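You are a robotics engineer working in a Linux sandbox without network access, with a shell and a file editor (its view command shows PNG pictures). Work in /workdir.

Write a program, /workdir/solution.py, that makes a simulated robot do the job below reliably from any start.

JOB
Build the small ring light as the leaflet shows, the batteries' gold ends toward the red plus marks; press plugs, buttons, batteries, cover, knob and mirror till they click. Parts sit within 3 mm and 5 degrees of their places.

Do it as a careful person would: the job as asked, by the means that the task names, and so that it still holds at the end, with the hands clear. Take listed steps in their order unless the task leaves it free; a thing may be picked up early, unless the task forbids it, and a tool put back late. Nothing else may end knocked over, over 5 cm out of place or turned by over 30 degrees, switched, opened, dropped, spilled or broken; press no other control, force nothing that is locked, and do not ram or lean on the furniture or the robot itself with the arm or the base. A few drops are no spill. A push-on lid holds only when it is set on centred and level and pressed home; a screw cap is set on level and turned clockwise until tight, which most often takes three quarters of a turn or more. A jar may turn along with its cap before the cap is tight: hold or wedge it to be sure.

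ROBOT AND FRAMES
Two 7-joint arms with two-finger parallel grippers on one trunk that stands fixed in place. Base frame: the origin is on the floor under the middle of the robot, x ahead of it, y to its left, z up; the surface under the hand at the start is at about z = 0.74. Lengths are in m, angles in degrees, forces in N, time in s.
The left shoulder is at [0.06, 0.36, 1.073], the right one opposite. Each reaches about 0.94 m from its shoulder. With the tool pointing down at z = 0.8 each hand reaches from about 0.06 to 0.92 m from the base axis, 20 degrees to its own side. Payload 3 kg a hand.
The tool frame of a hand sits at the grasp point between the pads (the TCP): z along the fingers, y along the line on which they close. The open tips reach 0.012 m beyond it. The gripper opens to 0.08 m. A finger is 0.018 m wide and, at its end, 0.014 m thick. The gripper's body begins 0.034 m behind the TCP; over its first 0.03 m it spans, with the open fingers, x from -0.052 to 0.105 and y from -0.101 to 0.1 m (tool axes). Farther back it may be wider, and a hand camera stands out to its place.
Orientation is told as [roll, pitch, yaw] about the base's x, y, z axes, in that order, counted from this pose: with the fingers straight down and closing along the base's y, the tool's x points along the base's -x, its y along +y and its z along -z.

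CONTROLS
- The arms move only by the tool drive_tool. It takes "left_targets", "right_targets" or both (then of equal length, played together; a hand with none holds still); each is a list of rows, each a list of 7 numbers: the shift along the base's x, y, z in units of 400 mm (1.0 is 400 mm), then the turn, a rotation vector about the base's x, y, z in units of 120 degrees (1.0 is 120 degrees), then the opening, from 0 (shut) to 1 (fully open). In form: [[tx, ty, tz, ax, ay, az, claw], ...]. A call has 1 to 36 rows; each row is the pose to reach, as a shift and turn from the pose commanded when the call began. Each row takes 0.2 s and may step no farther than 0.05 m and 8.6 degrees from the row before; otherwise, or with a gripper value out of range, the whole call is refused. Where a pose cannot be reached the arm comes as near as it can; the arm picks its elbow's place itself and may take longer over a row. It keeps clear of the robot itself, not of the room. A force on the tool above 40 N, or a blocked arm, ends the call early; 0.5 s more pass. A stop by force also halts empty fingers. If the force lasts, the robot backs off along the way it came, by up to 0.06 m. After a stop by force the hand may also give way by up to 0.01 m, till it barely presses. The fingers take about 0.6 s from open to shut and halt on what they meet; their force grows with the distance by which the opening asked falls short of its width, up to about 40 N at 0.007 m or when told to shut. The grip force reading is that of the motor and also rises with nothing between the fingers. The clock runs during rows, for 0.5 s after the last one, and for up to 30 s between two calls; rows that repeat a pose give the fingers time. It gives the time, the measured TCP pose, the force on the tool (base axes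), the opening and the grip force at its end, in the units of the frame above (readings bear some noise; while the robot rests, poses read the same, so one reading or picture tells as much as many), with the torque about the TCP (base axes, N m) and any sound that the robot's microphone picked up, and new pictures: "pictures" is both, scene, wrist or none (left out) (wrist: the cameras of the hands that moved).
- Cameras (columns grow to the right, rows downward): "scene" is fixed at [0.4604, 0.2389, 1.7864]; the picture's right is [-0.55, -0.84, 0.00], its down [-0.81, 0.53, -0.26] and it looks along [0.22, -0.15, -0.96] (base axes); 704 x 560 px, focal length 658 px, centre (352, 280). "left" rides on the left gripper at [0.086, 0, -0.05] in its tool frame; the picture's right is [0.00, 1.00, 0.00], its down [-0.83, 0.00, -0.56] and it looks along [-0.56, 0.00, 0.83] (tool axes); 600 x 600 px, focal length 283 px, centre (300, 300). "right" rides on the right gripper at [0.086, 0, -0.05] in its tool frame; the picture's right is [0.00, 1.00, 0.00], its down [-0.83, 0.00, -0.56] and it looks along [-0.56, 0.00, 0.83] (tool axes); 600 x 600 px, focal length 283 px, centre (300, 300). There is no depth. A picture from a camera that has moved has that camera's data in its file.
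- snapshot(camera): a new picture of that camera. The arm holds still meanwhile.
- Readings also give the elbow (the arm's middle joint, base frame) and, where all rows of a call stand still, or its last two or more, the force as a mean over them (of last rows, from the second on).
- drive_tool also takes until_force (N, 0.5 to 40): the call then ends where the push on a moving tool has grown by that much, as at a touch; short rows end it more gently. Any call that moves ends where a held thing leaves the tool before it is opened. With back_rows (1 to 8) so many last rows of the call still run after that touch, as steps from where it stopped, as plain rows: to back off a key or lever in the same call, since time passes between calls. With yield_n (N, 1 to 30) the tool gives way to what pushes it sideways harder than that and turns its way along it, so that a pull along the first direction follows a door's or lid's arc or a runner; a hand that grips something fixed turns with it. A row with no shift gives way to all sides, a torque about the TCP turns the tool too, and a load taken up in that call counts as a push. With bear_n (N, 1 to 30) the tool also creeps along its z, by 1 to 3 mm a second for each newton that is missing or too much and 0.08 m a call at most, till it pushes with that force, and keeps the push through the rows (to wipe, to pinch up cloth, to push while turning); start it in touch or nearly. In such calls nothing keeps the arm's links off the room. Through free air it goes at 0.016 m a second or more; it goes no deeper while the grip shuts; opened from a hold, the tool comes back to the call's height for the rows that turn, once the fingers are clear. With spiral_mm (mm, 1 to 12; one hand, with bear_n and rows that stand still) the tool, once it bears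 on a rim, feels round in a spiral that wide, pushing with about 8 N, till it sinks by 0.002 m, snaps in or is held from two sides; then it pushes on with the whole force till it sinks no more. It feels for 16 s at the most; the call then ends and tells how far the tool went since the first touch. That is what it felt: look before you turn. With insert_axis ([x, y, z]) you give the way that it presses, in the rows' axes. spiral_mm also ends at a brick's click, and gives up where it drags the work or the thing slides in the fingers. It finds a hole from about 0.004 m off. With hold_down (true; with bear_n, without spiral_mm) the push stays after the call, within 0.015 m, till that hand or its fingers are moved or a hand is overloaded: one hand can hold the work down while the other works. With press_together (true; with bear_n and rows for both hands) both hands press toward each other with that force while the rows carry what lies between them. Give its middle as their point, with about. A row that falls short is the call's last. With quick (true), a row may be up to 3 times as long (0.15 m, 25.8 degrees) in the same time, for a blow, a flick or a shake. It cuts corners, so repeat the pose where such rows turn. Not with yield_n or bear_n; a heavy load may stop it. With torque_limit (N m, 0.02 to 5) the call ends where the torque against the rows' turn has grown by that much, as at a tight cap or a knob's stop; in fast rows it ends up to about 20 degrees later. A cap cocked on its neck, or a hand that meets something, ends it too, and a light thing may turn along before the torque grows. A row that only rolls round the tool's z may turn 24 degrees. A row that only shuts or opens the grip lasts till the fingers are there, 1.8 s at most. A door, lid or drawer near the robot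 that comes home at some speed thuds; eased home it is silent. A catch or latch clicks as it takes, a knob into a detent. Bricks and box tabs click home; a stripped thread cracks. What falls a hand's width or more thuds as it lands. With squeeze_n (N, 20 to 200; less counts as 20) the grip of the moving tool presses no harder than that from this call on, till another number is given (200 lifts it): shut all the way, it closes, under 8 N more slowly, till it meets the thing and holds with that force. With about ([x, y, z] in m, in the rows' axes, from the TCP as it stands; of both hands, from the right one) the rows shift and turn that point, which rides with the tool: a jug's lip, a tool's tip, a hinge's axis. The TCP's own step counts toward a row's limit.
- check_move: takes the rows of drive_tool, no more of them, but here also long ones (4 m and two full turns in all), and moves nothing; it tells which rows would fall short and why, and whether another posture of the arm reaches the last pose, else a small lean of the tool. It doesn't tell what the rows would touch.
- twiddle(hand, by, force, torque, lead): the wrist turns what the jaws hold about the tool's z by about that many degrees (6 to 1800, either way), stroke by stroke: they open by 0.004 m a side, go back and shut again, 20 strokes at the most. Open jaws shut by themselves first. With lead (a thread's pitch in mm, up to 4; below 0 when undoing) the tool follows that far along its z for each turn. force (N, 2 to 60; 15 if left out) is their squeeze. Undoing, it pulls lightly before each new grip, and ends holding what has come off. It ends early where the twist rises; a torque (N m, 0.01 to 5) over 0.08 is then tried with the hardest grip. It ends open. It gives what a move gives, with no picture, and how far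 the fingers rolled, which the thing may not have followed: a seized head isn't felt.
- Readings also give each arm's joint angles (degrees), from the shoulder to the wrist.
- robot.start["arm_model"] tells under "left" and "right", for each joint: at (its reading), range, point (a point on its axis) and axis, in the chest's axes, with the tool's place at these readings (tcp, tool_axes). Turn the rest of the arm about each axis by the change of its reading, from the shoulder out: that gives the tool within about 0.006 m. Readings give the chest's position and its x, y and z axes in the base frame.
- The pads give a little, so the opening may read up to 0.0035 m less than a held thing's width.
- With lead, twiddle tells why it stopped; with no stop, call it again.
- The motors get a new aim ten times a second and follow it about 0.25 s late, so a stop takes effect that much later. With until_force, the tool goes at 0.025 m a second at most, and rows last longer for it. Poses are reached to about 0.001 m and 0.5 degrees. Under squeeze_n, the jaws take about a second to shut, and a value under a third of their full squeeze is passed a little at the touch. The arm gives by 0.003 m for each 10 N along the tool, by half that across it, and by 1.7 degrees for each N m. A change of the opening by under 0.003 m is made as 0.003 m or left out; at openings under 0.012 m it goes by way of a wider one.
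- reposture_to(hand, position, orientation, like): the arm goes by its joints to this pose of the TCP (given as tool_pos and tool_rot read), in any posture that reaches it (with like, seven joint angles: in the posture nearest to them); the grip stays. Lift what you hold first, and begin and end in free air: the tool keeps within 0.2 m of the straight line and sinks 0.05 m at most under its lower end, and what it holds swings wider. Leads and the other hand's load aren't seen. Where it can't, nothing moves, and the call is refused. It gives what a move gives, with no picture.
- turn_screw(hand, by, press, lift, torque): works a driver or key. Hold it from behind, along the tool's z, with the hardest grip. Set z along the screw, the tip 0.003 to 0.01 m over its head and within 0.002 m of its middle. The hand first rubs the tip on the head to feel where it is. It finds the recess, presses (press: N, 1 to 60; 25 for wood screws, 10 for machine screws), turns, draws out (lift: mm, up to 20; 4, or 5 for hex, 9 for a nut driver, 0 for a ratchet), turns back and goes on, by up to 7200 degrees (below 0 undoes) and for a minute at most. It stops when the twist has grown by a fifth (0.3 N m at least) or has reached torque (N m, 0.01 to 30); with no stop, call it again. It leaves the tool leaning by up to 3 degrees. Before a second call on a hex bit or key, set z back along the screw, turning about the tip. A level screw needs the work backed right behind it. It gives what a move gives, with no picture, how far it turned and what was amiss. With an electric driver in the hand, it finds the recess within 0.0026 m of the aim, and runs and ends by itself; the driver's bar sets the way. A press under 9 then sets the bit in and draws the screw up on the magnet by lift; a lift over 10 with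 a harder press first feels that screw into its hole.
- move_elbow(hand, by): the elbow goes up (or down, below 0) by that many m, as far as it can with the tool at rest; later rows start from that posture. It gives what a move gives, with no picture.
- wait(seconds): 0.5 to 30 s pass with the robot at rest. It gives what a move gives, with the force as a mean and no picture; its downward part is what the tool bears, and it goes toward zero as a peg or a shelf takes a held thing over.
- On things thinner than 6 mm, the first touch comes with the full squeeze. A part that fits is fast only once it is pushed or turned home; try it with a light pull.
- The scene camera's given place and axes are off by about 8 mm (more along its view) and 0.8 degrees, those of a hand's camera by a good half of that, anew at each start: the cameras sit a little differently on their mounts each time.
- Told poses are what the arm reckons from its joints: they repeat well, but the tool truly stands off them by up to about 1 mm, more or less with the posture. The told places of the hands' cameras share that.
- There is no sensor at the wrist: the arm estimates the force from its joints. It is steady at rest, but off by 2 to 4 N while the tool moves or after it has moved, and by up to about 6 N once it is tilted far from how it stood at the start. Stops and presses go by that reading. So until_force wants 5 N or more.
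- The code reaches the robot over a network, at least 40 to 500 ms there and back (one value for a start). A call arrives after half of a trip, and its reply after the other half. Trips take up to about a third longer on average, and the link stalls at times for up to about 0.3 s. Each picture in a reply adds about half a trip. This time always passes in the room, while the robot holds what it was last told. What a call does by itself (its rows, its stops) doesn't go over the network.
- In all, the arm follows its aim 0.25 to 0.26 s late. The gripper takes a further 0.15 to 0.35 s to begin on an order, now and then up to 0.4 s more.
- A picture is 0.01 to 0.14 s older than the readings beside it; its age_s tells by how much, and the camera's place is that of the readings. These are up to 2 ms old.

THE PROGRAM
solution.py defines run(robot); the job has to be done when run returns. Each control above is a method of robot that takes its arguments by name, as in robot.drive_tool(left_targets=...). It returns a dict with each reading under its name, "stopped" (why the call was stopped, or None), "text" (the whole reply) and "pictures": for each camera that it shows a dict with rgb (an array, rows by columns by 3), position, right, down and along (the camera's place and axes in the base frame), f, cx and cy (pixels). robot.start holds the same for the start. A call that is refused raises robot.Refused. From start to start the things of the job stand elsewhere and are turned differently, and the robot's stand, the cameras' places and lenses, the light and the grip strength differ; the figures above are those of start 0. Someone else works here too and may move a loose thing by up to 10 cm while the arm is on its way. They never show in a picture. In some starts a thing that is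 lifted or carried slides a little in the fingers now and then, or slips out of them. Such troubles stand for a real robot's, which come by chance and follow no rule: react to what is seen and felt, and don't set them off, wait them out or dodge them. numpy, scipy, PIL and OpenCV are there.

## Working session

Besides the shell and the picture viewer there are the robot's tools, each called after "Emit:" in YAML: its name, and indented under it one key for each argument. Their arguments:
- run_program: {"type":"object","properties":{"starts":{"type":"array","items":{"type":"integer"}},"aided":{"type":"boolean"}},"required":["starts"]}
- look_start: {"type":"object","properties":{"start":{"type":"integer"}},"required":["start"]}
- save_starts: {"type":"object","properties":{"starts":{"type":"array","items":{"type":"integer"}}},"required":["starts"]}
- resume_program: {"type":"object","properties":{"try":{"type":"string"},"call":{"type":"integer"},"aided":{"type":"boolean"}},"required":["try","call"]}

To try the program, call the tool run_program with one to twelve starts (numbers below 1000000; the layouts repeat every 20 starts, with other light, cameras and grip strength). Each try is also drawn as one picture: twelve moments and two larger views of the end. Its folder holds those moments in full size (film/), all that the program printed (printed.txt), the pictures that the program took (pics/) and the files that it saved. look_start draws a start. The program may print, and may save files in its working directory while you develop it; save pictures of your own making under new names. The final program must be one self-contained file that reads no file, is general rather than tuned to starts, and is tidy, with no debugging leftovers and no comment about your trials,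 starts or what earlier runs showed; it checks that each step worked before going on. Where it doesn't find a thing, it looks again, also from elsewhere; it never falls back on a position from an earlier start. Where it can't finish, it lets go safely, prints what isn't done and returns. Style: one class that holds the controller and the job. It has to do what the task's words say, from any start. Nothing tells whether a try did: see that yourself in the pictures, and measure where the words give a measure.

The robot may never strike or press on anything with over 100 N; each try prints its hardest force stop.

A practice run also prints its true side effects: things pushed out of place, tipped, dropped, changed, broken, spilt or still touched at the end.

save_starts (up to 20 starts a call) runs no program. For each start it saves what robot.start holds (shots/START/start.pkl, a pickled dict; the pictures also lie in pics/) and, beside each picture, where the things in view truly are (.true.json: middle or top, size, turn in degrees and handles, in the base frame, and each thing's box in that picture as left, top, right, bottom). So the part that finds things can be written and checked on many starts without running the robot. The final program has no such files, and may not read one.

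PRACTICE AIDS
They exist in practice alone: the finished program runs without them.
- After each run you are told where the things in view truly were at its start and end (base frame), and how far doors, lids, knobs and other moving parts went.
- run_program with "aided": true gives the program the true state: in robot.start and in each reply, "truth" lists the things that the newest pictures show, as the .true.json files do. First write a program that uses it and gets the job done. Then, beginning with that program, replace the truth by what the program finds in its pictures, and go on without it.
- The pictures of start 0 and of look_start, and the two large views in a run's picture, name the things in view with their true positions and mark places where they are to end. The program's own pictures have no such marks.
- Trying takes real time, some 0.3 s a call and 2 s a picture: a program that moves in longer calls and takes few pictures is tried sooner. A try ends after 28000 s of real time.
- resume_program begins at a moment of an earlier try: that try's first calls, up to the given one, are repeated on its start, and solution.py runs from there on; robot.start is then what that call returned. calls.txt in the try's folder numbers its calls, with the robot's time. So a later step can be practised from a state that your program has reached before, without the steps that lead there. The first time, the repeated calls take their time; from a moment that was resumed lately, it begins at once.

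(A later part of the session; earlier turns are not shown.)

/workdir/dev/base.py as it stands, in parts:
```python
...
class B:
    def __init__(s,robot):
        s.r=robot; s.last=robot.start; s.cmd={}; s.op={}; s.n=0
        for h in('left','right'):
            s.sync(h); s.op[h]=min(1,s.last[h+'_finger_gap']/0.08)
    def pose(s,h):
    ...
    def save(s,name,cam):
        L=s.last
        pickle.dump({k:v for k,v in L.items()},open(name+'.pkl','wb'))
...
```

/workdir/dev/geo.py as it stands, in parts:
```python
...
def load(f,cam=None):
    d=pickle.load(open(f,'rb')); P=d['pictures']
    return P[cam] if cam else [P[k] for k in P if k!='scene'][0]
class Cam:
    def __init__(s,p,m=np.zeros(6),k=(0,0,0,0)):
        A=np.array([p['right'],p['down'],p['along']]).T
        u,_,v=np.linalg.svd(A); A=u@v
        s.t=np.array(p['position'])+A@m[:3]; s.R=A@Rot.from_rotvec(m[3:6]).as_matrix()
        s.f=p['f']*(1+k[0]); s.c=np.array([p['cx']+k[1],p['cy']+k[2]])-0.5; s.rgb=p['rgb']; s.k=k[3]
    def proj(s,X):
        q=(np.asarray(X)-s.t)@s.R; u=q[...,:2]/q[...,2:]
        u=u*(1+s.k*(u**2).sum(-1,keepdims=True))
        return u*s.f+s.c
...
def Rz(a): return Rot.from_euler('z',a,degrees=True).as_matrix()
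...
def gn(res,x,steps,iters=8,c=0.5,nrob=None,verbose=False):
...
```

View /workdir/tmp/v.png

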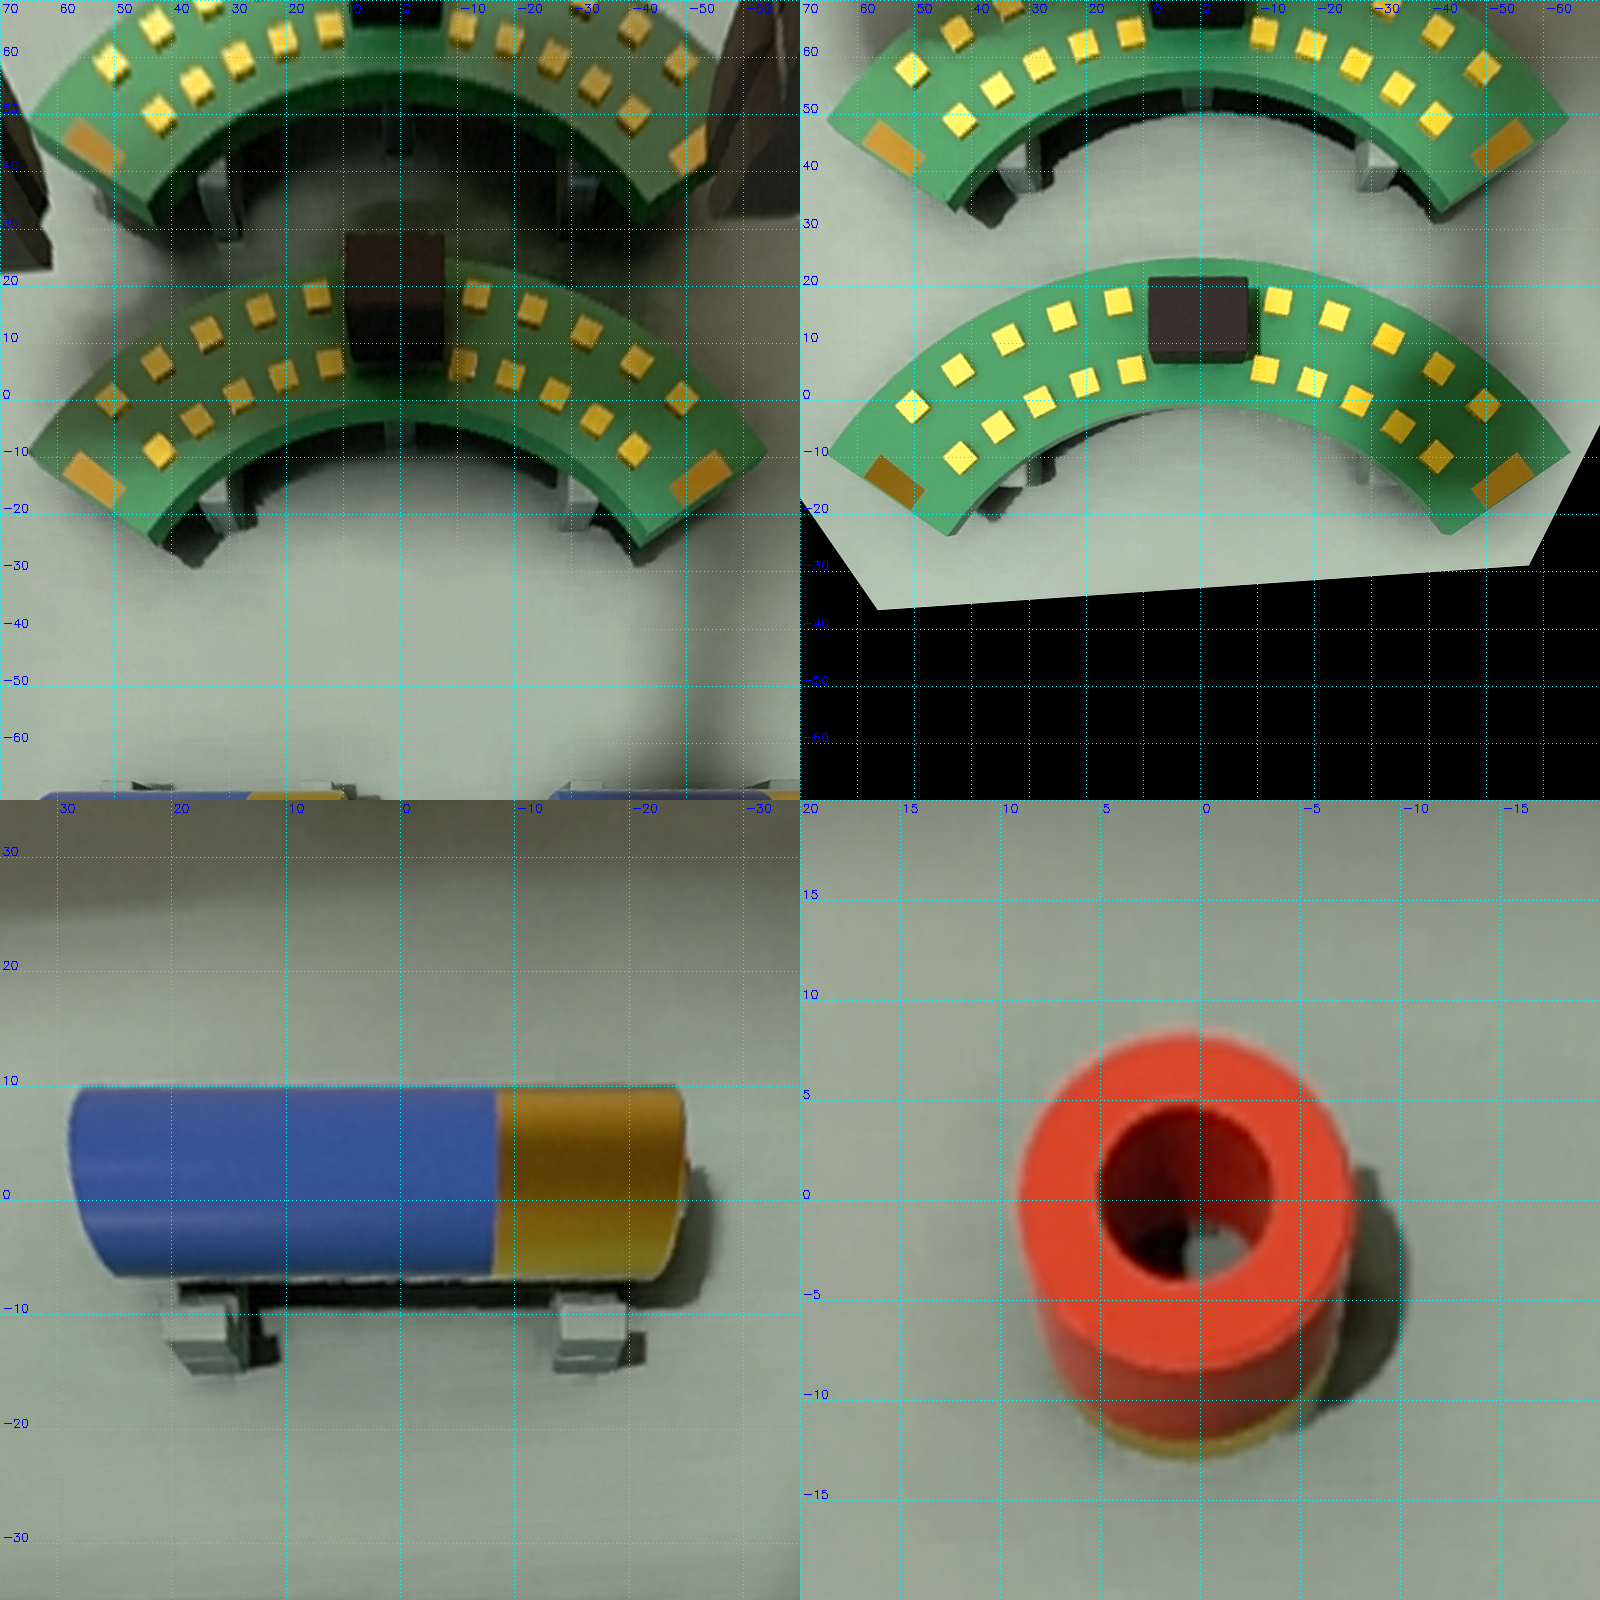

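```bash
cd /workdir/dev; cat > core0.py <<'E'
from geo import *
def prism(xy,z0,z1):
    xy=np.asarray(xy,float); return np.r_[np.c_[xy,np.full(len(xy),z0)],np.c_[xy,np.full(len(xy),z1)]]
def polar(r,a): a=np.radians(a); return np.stack([r*np.cos(a),r*np.sin(a)],-1)
def disc(r,z0,z1,at=(0,0),n=32): return prism(polar(r,np.arange(n)*360/n)+at,z0,z1)
def box(x0,x1,y0,y1,z0,z1): return prism([(x0,y0),(x1,y0),(x1,y1),(x0,y1)],z0,z1)
def arc(r0,r1,a0,a1,z0,z1,n):
    a=np.linspace(a0,a1,n+1); return [prism(np.r_[polar(r0,a[i:i+2]),polar(r1,a[i:i+2])],z0,z1) for i in range(n)]
def turn(V,a): return V@Rz(a).T
def flat(pieces):
    return np.concatenate([v for m,v in pieces])*1e-3
def pose(x,y,z,yaw):
    T=np.eye(4); T[:3,:3]=Rz(yaw); T[:3,3]=x,y,z; return T
def app(T,P): return P@T[:3,:3].T+T[:3,3]
SS=3
def outline(cam,bodies,use,gap=2.5):
    """bodies: list of (pieces,T) in painting order. returns samples for body `use`"""
    lab=np.zeros((600*SS,600*SS),np.uint8); ids={}; segs=[]
    for b,(pieces,T) in enumerate(bodies):
        W=app(T,flat(pieces)); dep=(W-cam.t)@cam.R[:,2]; uv=cam.proj(W); o=0
        for m,v in pieces:
            sl=slice(o,o+len(v)); o+=len(v)
            if dep[sl].min()<0.005: continue
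            h=cv2.convexHull(uv[sl].astype(np.float32),returnPoints=False)[:,0]+sl.start
            k=ids.setdefault((b,m),len(ids)+1) if m!='block' else 255
            cv2.fillConvexPoly(lab,np.round(((uv[h]+.5)*SS-.5)*16).astype(np.int32),k,8,4)
            if b==use and m!='block': segs.append(np.c_[h,np.roll(h,-1),np.full(len(h),k)])
        if b==use: UV=uv
    if not segs: return None
    S=np.concatenate(segs); d=UV[S[:,1]]-UV[S[:,0]]; L=np.linalg.norm(d,axis=1)
    cum=np.r_[0,np.cumsum(np.minimum(L,3000))]; s=np.arange(1,cum[-1],2.0); i=np.searchsorted(cum,s)-1; t=(s-cum[i])/L[i]
    p=UV[S[i,0]]+d[i]*t[:,None]; n=np.c_[d[i,1],-d[i,0]]/L[i,None]
    ok=((p>6)&(p<593)).all(1); i,t,p,n=i[ok],t[ok],p[ok],n[ok]
    def at(o): q=np.round((p+n*o+.5)*SS-.5).astype(int); return lab[q[:,1],q[:,0]]
    k=S[i,2]
    ok=(at(-.6)==k)&(at(-1.8)==k)&(at(.6)!=k)&(at(gap)==at(.6))&(at(.6)!=255)&(at(4)!=255)
    dep=(app(bodies[use][1],flat(bodies[use][0]))-cam.t)@cam.R[:,2]; da,db=dep[S[i,0]],dep[S[i,1]]
    t=t*da/(t*da+(1-t)*db)
    return S[i,0][ok],S[i,1][ok],t[ok],p[ok],n[ok]
def edges(cam,p,n,reach):
    s=np.arange(-reach-1,reach+1.01,.25); q=(p[:,None]+n[:,None]*s[None,:,None]).astype(np.float32)
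    im=cv2.GaussianBlur(cam.rgb.astype(np.float32),(0,0),.6)
    c=cv2.remap(im,q[...,0],q[...,1],cv2.INTER_CUBIC)
    g=np.linalg.norm(c[:,6:]-c[:,:-6],axis=2); s=s[3:-3]
    j=np.argmax(g[:,1:-1]*np.exp(-.5*(s[1:-1]/reach/1.5)**2),1)+1; r=np.arange(len(p))
    for _ in range(2): j=np.clip(j+np.argmax([g[r,j-1],g[r,j],g[r,j+1]],0)-1,1,len(s)-2)
    a,b,c=g[r,j-1],g[r,j],g[r,j+1]; ok=(b>=a)&(b>=c)&(b>10)
    return s[j]+.25*.5*(a-c)/np.minimum(a-2*b+c,-1e-6),ok,b
def tool(p):
    A=np.array([p['right'],p['down'],p['along']]).T; u,_,v=np.linalg.svd(A); A=u@v
    a=np.arctan2(.5616,.8275); M=np.array([[0,1,0],[-np.cos(a),0,-np.sin(a)],[-np.sin(a),0,np.cos(a)]]).T
    T=np.eye(4); T[:3,:3]=A@M.T; T[:3,3]=p['position']-T[:3,:3]@[.086,0,-.05]; return T
def hand(gap):
    out=[]
    for s in(1,-1):
        g=gap*500
        for v in (box(-10,10,g-2,g+15,-9.5,12),np.r_[box(-10,10,g+7,g+16,-9,-8),box(-11.5,11.5,g+12,g+25,-30,-25)],box(-12,12,g,g+27,-42,-30)):
            out.append(('block',v*[1,s,1]))
    out.append(('block',box(-22,22,-100,100,-60,-36)))
    return out
def fitdims(make,D,free,views,m,T0,others=[],freemount=False,name='v',reaches=(6,4,3,2,1.5,1.5),freepose=(1,1,0,1),g=0.7,crop=None):
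    """views: list of pkl names"""
    ds=[pickle.load(open(v,'rb')) for v in views]; pics=[[q for k,q in d['pictures'].items() if k!='scene'][0] for d in ds]
    gaps=[d[[k for k in d['pictures'] if k!='scene'][0]+'_finger_gap'] for d in ds]
    x=np.r_[T0,m,[D[k] for k in free]]; x0=x.copy()
    def state(x):
        d=dict(D); d.update(zip(free,x[10:])); return make(d),pose(*x[:4]),[Cam(p,x[4:10]) for p in pics]
    for reach in reaches:
        pieces,T,cams=state(x); obs=[]
        for c,p,gp in zip(cams,pics,gaps):
            o=outline(c,others+[(pieces,T),(hand(gp),tool(p))],len(others))
            if o is None or not len(o[0]): obs.append(None); continue
            a,b,t,q,n=o; s,ok,st=edges(c,q,n,reach); obs.append((a[ok],b[ok],t[ok,None],(q+n*s[:,None])[ok],n[ok]))
        N=sum(len(o[0]) for o in obs if o)
        def res(x):
            pieces,T,cams=state(x); W=app(T,flat(pieces))
            r=[((c.proj(W[o[0]]*(1-o[2])+W[o[1]]*o[2])-o[3])*o[4]).sum(1) for c,o in zip(cams,obs) if o]
            return np.concatenate(r+[(x-x0)[:4]*np.where(freepose,.01,1e6),(x-x0)[4:10]*(np.array([10,10,10,10,10,10]) if freemount else 1e7),(x-x0)[10:]*.3])
        x,r=gn(res,x,np.r_[[1e-6]*3,1e-4,[1e-6]*6,[1e-3]*len(free)],iters=3,c=reach/5,nrob=N)
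    print(name,'N',N,'med',np.median(abs(r[:N])).round(3),'pose',x[:4].round(5),'mount',(x[4:7]*1e3).round(2),np.degrees(x[7:10]).round(3))
    print('   ',{k:round(float(v),2) for k,v in zip(free,x[10:])})
    pieces,T,cams=state(x); ims=[]
    for c,p,gp in zip(cams,pics,gaps):
        o=outline(c,others+[(pieces,T),(hand(gp),tool(p))],len(others))
        if o is None or not len(o[0]): continue
        q=o[3]; lo=q.min(0)-8; hi=q.max(0)+8; k=600/max(hi-lo); M=np.array([[k,0,-lo[0]*k],[0,k,-lo[1]*k]])
        im=cv2.warpAffine((255*(c.rgb[...,::-1]/255.)**g).astype(np.uint8),M,(600,600),flags=cv2.INTER_CUBIC)
        for u in (q-lo)*k: cv2.circle(im,(int(u[0]*16),int(u[1]*16)),12,(255,0,255),-1,16,4)
        ims.append(im)
    ims=ims[:6]
    while len(ims)%3: ims.append(ims[0]*0)
    cv2.imwrite(f'../tmp/{name}.png',np.vstack([np.hstack(ims[i:i+3]) for i in range(0,len(ims),3)]))
    d=dict(D); d.update(zip(free,x[10:])); return x[:4],x[4:10],d
E
cat > d1.py <<'E'
from core0 import *
run='../runs/004_start11/'; m=np.load('../tmp/mL11.npy')
V=lambda *a:[run+n+'.pkl' for n in a]
def housing(d):
    P=[('k',box(-d['end'],-d['pl0'],-d['pw'],d['pw'],0,d['pt'])),('k',box(-100,-78,-d['nw'],d['nw'],0,d['nt']))]
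    P+=[('red',box(-x-a,-x+a,-d['py']-b,-d['py']+b,d['pt'],d['pz'])) for x in(d['p1'],d['p2']) for a,b in((d['pa'],d['pb']),(d['pb'],d['pa']))]
    P+=[('k',v) for v in arc(d['ri'],d['ro'],0,360,0,4,72)+arc(d['ri'],d['ri']+1.5,0,360,0,d['hi'],72)+arc(d['ro']-1.5,d['ro'],0,360,0,d['ho'],72)]
    P+=[('k',turn(box(0,d['ri']+.5,-d['sw'],d['sw'],0,d['sh']),a)) for a in(0,120,240)]
    P+=[('k',disc(d['hr'],0,d['hh'])),('k',disc(3.5,0,18))]
    P+=[('grey',disc(d['wr'],d['wz']-.01,d['wz'],(-d['kx'],0)))]
    P+=[('block',disc(3.3,d['wz'],16,(-d['kx'],0)))]
    for s in(1,-1):
        P+=[('k',box(-d['b1'],-d['b0'],d['bw']-2.5,d['bw'],0,d['bh'])*[1,s,1])]
        P+=[('k',box(-d['b1'],-d['b1']+3,13,d['bw'],0,d['bh'])*[1,s,1]),('k',box(-d['b0']-3,-d['b0'],13,d['bw'],0,d['bh'])*[1,s,1])]
    P+=[('gold',np.r_[disc(d['qr'],14,d['q1'],polar(d['qR'],a),16),disc(d['qt'],14,d['qh'],polar(d['qR'],a),16)]) for a in(0,120,240)]
    return P
D=dict(end=176,pl0=85,pw=37,pt=3,nw=30,nt=3,py=9,pz=3.3,p1=101,p2=119,pa=5,pb=1.3,ri=50,ro=83,hi=12,ho=12,sw=4.5,sh=8,hr=14,hh=12,wr=9,wz=5,kx=154,b0=88,b1=132,bw=30.5,bh=23,qr=3.5,q1=25,qt=2.3,qh=27,qR=66)
if __name__=='__main__':
    T,m2,D=fitdims(housing,D,list(D),V('Lb0','Lb2','Lc0','Lc2','Lc4','Ld2','La0','La1','La2','La3','La4','Lb1','Lb3','Lb4','Lc1','Lc3','Ld0','Ld1'),m,[.5706,-.0101,.74,11],freepose=(1,1,1,1),name='v')
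    pickle.dump((T,D),open('../tmp/H.pkl','wb'))
E
export OMP_NUM_THREADS=1; time python3 d1.py
```

```text
v N 21779 med 0.383 pose [ 5.713100e-01 -9.830000e-03  7.419100e-01  1.132628e+01] mount [ 0.03 -2.77  8.97] [0.231 0.288 0.244]
    {'end': 175.32, 'pl0': 82.64, 'pw': 36.31, 'pt': 4.43, 'nw': 29.71, 'nt': 4.0, 'py': 7.96, 'pz': 4.93, 'p1': 102.77, 'p2': 121.01, 'pa': 4.55, 'pb': 1.28, 'ri': 49.95, 'ro': 81.78, 'hi': 10.34, 'ho': 10.39, 'sw': 4.65, 'sh': 6.2, 'hr': 13.73, 'hh': 10.03, 'wr': 8.32, 'wz': 5.79, 'kx': 155.93, 'b0': 91.09, 'b1': 132.76, 'bw': 29.33, 'bh': 24.23, 'qr': 4.06, 'q1': 24.03, 'qt': 2.92, 'qh': 25.52, 'qR': 65.87}
real	0m18.250s
user	0m17.659s
sys	0m0.660s
```

View /workdir/tmp/v.png

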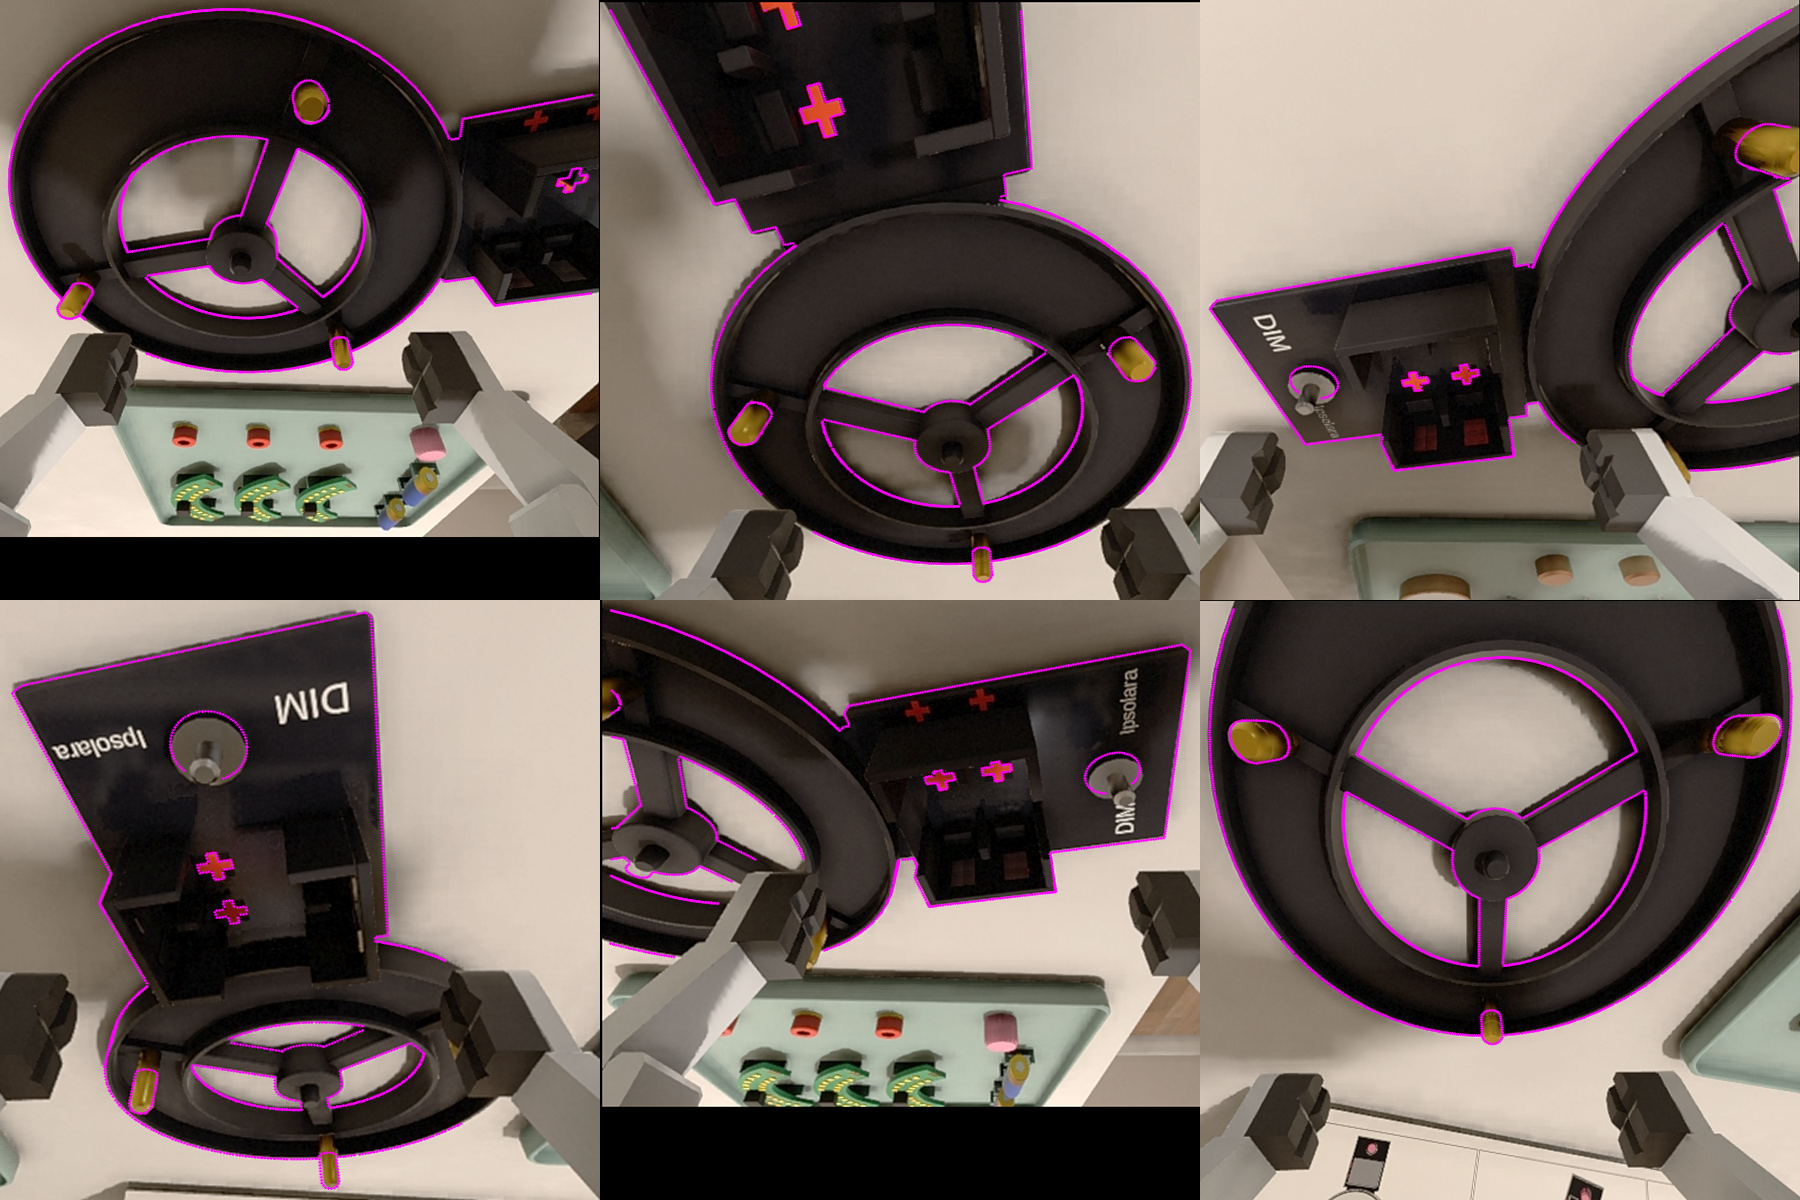

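```bash
cd /workdir/dev; python3 - <<'E'
s=open('core0.py').read()
s=s.replace("r=[((c.proj(W[o[0]]*(1-o[2])+W[o[1]]*o[2])-o[3])*o[4]).sum(1) for","r=[((c.proj(W[o[0]]*(1-o[2])+W[o[1]]*o[2])-o[3])*o[4]).sum(1)+(x[10+free.index('bias')]*o[5] if 'bias' in free else 0) for")
s=s.replace("obs.append((a[ok],b[ok],t[ok,None],(q+n*s[:,None])[ok],n[ok]))","""e=q+n*s[:,None]; gr=c.rgb.mean(2).astype(np.float32)
            f=lambda u:cv2.remap(gr,u[:,None,0].astype(np.float32),u[:,None,1].astype(np.float32),1)[:,0]
            i_,o_=f(e-2*n),f(e+2*n); pol=(i_-o_)/(i_+o_+1)
            obs.append((a[ok],b[ok],t[ok,None],e[ok],n[ok],pol[ok]))""")
s=s.replace("    pieces,T,cams=state(x); ims=[]\n","""    if crop:
        k0=0; ims=[]
        for c,o in zip(cams,obs):
            if not o: continue
            rr=r[k0:k0+len(o[0])]; k0+=len(o[0]); im=(c.rgb[...,::-1]//2+64).astype(np.uint8)
            for u,v in zip(o[3],rr): cv2.circle(im,(int(u[0]),int(u[1])),2,tuple(int(q) for q in (np.clip([128-v*200,255-abs(v)*300,128+v*200],0,255))),-1)
            ims.append(im)
        cv2.imwrite('../tmp/r.png',np.vstack([np.hstack(ims[i:i+3]) for i in (0,3)]))
    pieces,T,cams=state(x); ims=[]
""")
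open('core0.py','w').write(s)
E
cat > d2.py <<'E'
from d1 import *
T,D=pickle.load(open('../tmp/H.pkl','rb')); D['bias']=0
T,m2,D=fitdims(housing,D,list(D),V('Lb0','Lb2','Lc0','Lc2','La2','Ld2','La0','La1','Lc4','La3','La4','Lb1','Lb3','Lb4','Lc1','Lc3','Ld0','Ld1'),m,T,freepose=(1,1,0,1),freemount=True,name='v',reaches=(3,3,2,2,1.5,1.5),crop=1)
pickle.dump((T,D),open('../tmp/H2.pkl','wb'))
E
export OMP_NUM_THREADS=1; time python3 d2.py
```

```text
v N 22258 med 0.262 pose [ 5.713100e-01 -9.870000e-03  7.419100e-01  1.117392e+01] mount [ 0.41 -3.32  9.2 ] [0.143 0.137 0.406]
    {'end': 175.6, 'pl0': 82.21, 'pw': 36.5, 'pt': 3.74, 'nw': 29.98, 'nt': 3.23, 'py': 8.01, 'pz': 4.43, 'p1': 102.92, 'p2': 121.13, 'pa': 4.4, 'pb': 1.13, 'ri': 49.99, 'ro': 81.96, 'hi': 10.11, 'ho': 10.16, 'sw': 4.72, 'sh': 5.86, 'hr': 13.94, 'hh': 9.52, 'wr': 7.93, 'wz': 8.12, 'kx': 156.1, 'b0': 90.96, 'b1': 132.97, 'bw': 29.32, 'bh': 23.92, 'qr': 3.97, 'q1': 23.59, 'qt': 2.66, 'qh': 25.25, 'qR': 66.04, 'bias': 0.39}
real	0m18.670s
user	0m18.394s
sys	0m0.336s
```

View /workdir/tmp/r.png

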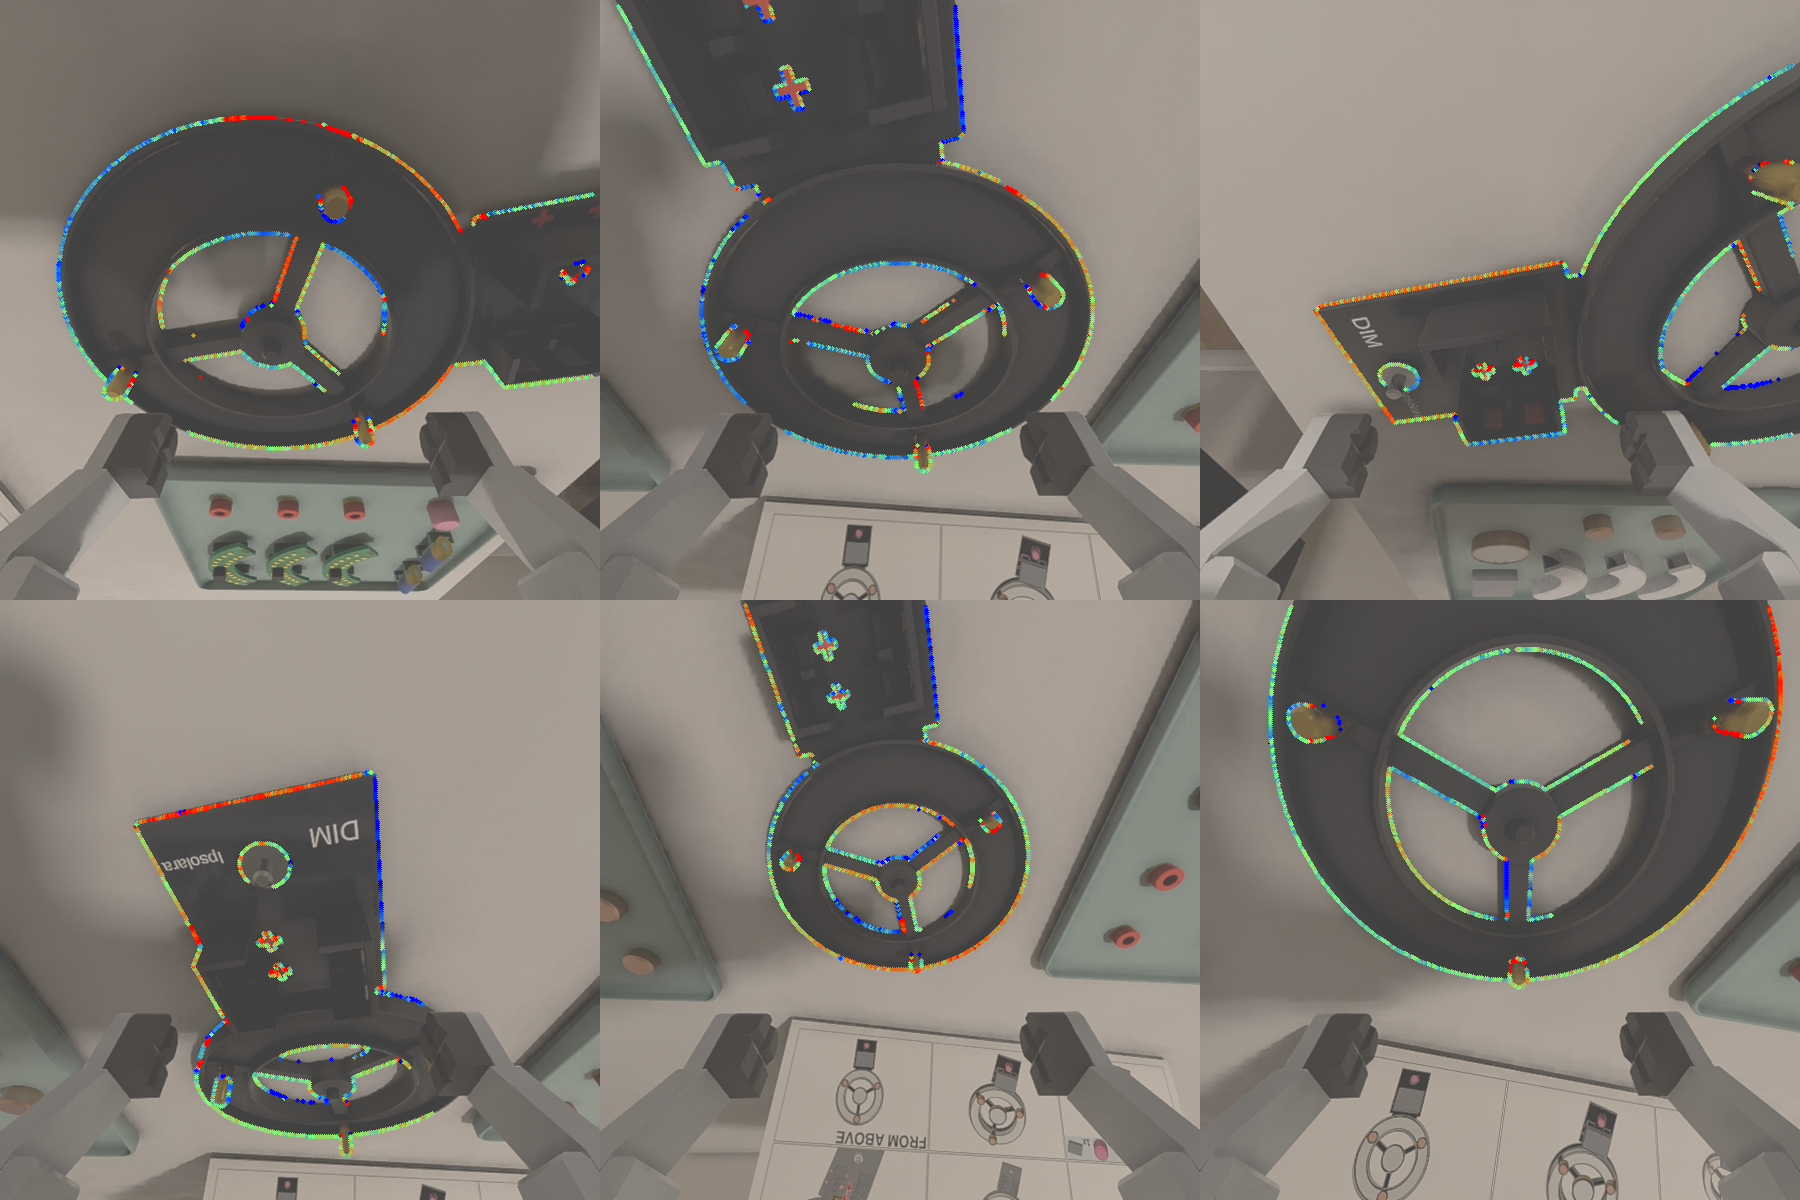

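```bash
cd /workdir/dev; cat > d3.py <<'E'
from d1 import *
m=np.load('../tmp/mL11.npy')
def board(d):
    P=[('g',v) for v in arc(d['r0'],d['r1'],-d['a'],d['a'],-d['t'],0,24)]
    P+=[('y',turn(box(r-d['l'],r+d['l'],-d['w'],d['w'],0,d['lh']),s*(d['a0']+i*d['da']))) for r in(d['ra'],d['rb']) for s in(1,-1) for i in range(5)]
    P+=[('k',box(d['c0'],d['c1'],-d['cw'],d['cw'],0,d['ch']))]
    return P
D=dict(r0=53,r1=79,a=55,t=3,l=2.2,w=2.2,lh=1,a0=11,da=8,ra=60,rb=72,c0=60,c1=72,cw=8,ch=7,bias=0.3)
VV=V('Lg1','Lg0','Lf0','Lf1','Lf2','Lf3','Lf4','Le0','Lg2')
T,_,D=fitdims(board,D,list(D),VV,m,[.512-.0547,.299+.0047,.7555,-4],freepose=(1,1,1,1),name='b')
def plug(d): return [('y',disc(d['r2'],0,1.2)),('r',disc(d['r'],1.2,d['h'])),('k',disc(d['ri'],d['h']-.01,d['h']))]
D=dict(r=8.5,r2=8.3,h=9,ri=4.25,bias=.3)
fitdims(plug,D,list(D)[:-1],V('Lg3','Lg4','Lf0','Lf1','Le0','Lg2','Lf2','Lg1'),m,[.517,.1685,.7455,0],freepose=(1,1,1,0),name='p')
def knob(d): return [('r',np.r_[disc(d['r'],0,d['h']-1),disc(d['r2'],0,d['h'])])]
D=dict(r=10.3,r2=9.5,h=14)
fitdims(knob,D,list(D),V('Lg3','Lg4','Lf0','Lf1','Le0','Lg2','Lf2','Lc4','Lb0'),m,[.446,.1735,.7455,0],freepose=(1,1,1,0),name='k')
def cyl(r,y0,y1): v=disc(r,y0,y1,n=24); return v[:,[0,2,1]]
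def batt(d): return [('b',cyl(d['r'],d['s'],d['l'])),('y',cyl(d['r'],-d['l'],d['s']))]
D=dict(r=7,l=24.5,s=-9)
fitdims(batt,D,list(D),V('Lg2','Lg4','Lg1','Lf0','Lf1','Le0','Lf2','Lf3','Lf4'),m,[.432,.2535,.7565,-4],freepose=(1,1,1,1),name='t')
ims=[cv2.imread(f'../tmp/{n}.png')[:600] for n in 'bpkt']; cv2.imwrite('../tmp/v.png',cv2.resize(np.vstack(ims),None,fx=.7,fy=.7,interpolation=cv2.INTER_AREA))
E
export OMP_NUM_THREADS=1; time python3 d3.py
```

```text
b N 7009 med 0.26 pose [ 0.45823  0.30292  0.75586 -3.85824] mount [ 0.03 -2.77  8.97] [0.231 0.288 0.244]
    {'r0': 53.22, 'r1': 78.37, 'a': 55.37, 't': 3.47, 'l': 1.87, 'w': 1.99, 'lh': 0.91, 'a0': 11.0, 'da': 8.01, 'ra': 59.93, 'rb': 71.95, 'c0': 59.9, 'c1': 71.76, 'cw': 7.91, 'ch': 6.87, 'bias': 0.36}
p N 409 med 0.307 pose [ 0.51708  0.16873  0.74286 -0.     ] mount [ 0.03 -2.77  8.97] [0.231 0.288 0.244]
    {'r': 8.24, 'r2': 8.59, 'h': 10.4, 'ri': 4.33}
k N 597 med 0.414 pose [0.44632 0.17353 0.74471 0.     ] mount [ 0.03 -2.77  8.97] [0.231 0.288 0.244]
    {'r': 10.68, 'r2': 9.86, 'h': 13.1}
t N 1600 med 0.422 pose [ 0.43293  0.2534   0.75522 -3.87544] mount [ 0.03 -2.77  8.97] [0.231 0.288 0.244]
    {'r': 7.22, 'l': 24.27, 's': -9.3}
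real	0m7.890s
user	0m7.476s
sys	0m0.548s
```

View /workdir/tmp/v.png

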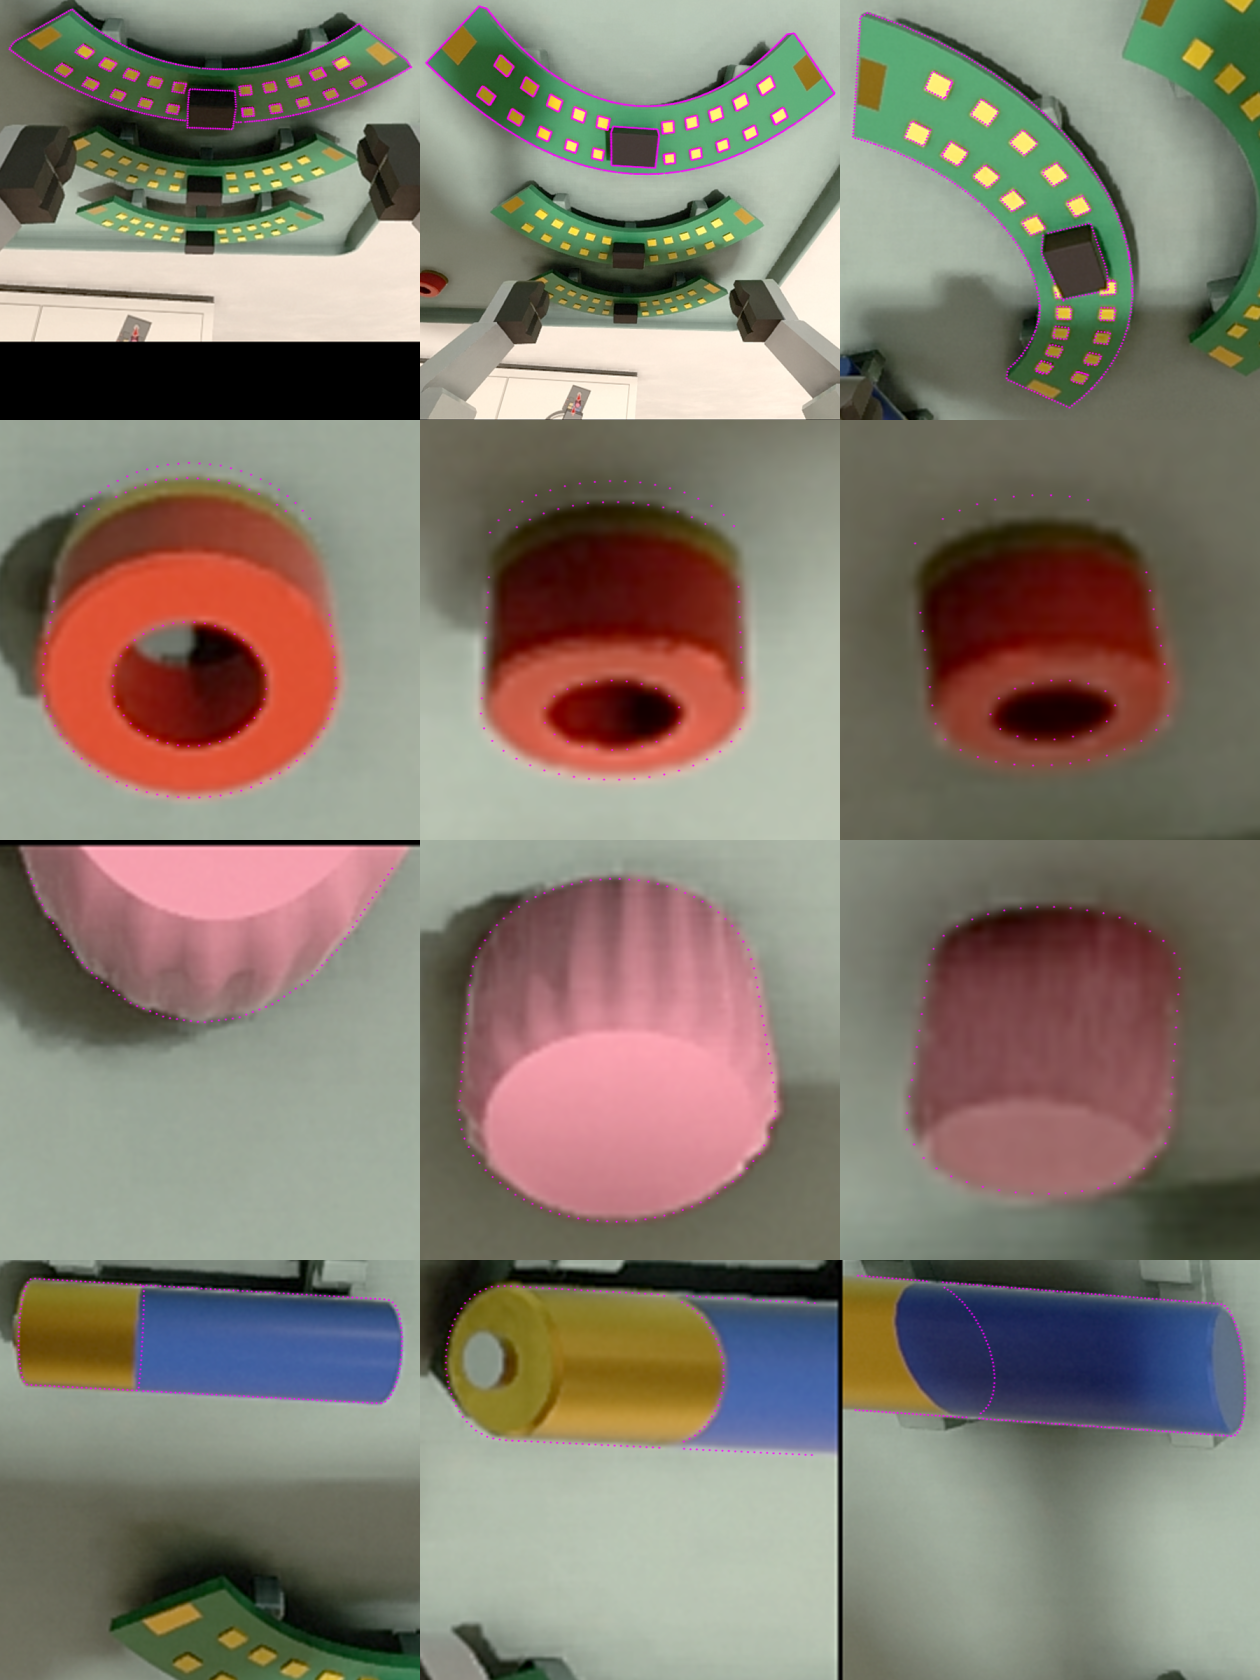

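```bash
cd /workdir/dev; cat > d4.py <<'E'
from d1 import *
T,D=pickle.load(open('../tmp/H2.pkl','rb')); T[2]=.7412
T,m,_=fitdims(housing,D,['bias'],V('Ra0','Ra1','Ra2','Ra3','Ra4'),np.zeros(6),T,freemount=True,name='h',reaches=(14,10,8,6,4,3,2,2,1.5,1.5))
np.save('../tmp/mR11.npy',m)
def diff(d): return [('w',v) for v in arc(d['r0'],d['r1'],-d['a'],d['a'],d['h']-2,d['h'],24)+arc(d['r0'],d['r0']+1.5,-d['a'],d['a'],0,d['h'],24)+arc(d['r1']-1.5,d['r1'],-d['a'],d['a'],0,d['h'],24)]
D=dict(r0=53.3,r1=78.5,a=55.4,h=13)
o=[([('block',v) for _,v in diff(D)],pose(.511-.054,-.371+.002,.7435,-2))]
fitdims(diff,D,list(D),V('Rg0','Re0','Rf2','Rf1','Rf0','Rf3','Rf4','Rg1','Rg2','Rg3'),m,[.579-.054,-.345+.003,.7435,-3],freepose=(1,1,1,1),name='b')
def button(d): return [('r',np.r_[disc(d['r0'],0,.1),disc(d['r'],d['h']-3,d['h']-1),disc(d['r2'],d['h']-1,d['h'])])]
D=dict(r0=10.5,r=10.8,r2=10,h=10)
fitdims(button,D,list(D),V('Rg3','Rg2','Re0','Rf2','Rf3','Rf4','Ra0','Ra1'),m,[.535,-.213,.7435,0],freepose=(1,1,1,0),name='p')
D=dict(r0=24,r=24,r2=23,h=10)
fitdims(button,D,list(D),V('Rg2','Rg4','Re0','Rf2','Rf3','Rf4','Rf1','Rf0','Ra0'),m,[.458,-.253,.7435,0],freepose=(1,1,1,0),name='k',reaches=(20,14,10,6,4,3,2,1.5))
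def cover(d):
    def rr(a,b,r,z0,z1): return np.concatenate([disc(r,z0,z1,((a-r)*i,(b-r)*j),12) for i in(1,-1) for j in(1,-1)])
    return [('g',np.r_[rr(d['a'],d['b'],d['r'],d['h']-d['t'],d['h']-1),rr(d['a']-d['c'],d['b']-d['c'],d['r'],d['h']-1,d['h'])])]
D=dict(a=23.5,b=32,r=2,h=10,t=9,c=.6)
fitdims(cover,D,['a','b','r','t','c'],V('Rg1','Rg4','Re0','Rf2','Rf3','Rf4','Rf1','Rf0','Rg2'),m,[.452,-.372,.7435,-3],freepose=(1,1,1,1),name='t')
ims=[cv2.imread(f'../tmp/{n}.png')[:600] for n in 'bpkt']; cv2.imwrite('../tmp/v.png',cv2.resize(np.vstack(ims),None,fx=.7,fy=.7,interpolation=cv2.INTER_AREA))
E
export OMP_NUM_THREADS=1; time python3 d4.py
```

```text
h N 5829 med 0.235 pose [ 5.714500e-01 -8.730000e-03  7.412000e-01  1.611024e+01] mount [-8.24  1.8   2.93] [-0.015  2.249 -3.833]
    {'bias': 0.61}
b N 1884 med 0.415 pose [ 0.52826 -0.34158  0.74167 -1.8676 ] mount [-8.24  1.8   2.93] [-0.015  2.249 -3.833]
    {'r0': 51.52, 'r1': 78.51, 'a': 57.91, 'h': 13.99}
p N 152 med 0.578 pose [ 0.53364 -0.21497  0.74327 -0.     ] mount [-8.24  1.8   2.93] [-0.015  2.249 -3.833]
    {'r0': 8.03, 'r': 11.02, 'r2': 10.0, 'h': 12.29}
k N 1116 med 0.391 pose [ 0.45664 -0.26216  0.74415  0.     ] mount [-8.24  1.8   2.93] [-0.015  2.249 -3.833]
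    {'r0': 24.68, 'r': 24.92, 'r2': 23.58, 'h': 9.87}
t N 562 med 0.275 pose [ 0.45376 -0.37416  0.74321  1.98889] mount [-8.24  1.8   2.93] [-0.015  2.249 -3.833]
    {'a': 22.54, 'b': 33.4, 'r': 2.57, 't': 9.09, 'c': 0.57}
real	0m14.592s
user	0m14.269s
sys	0m0.516s
```

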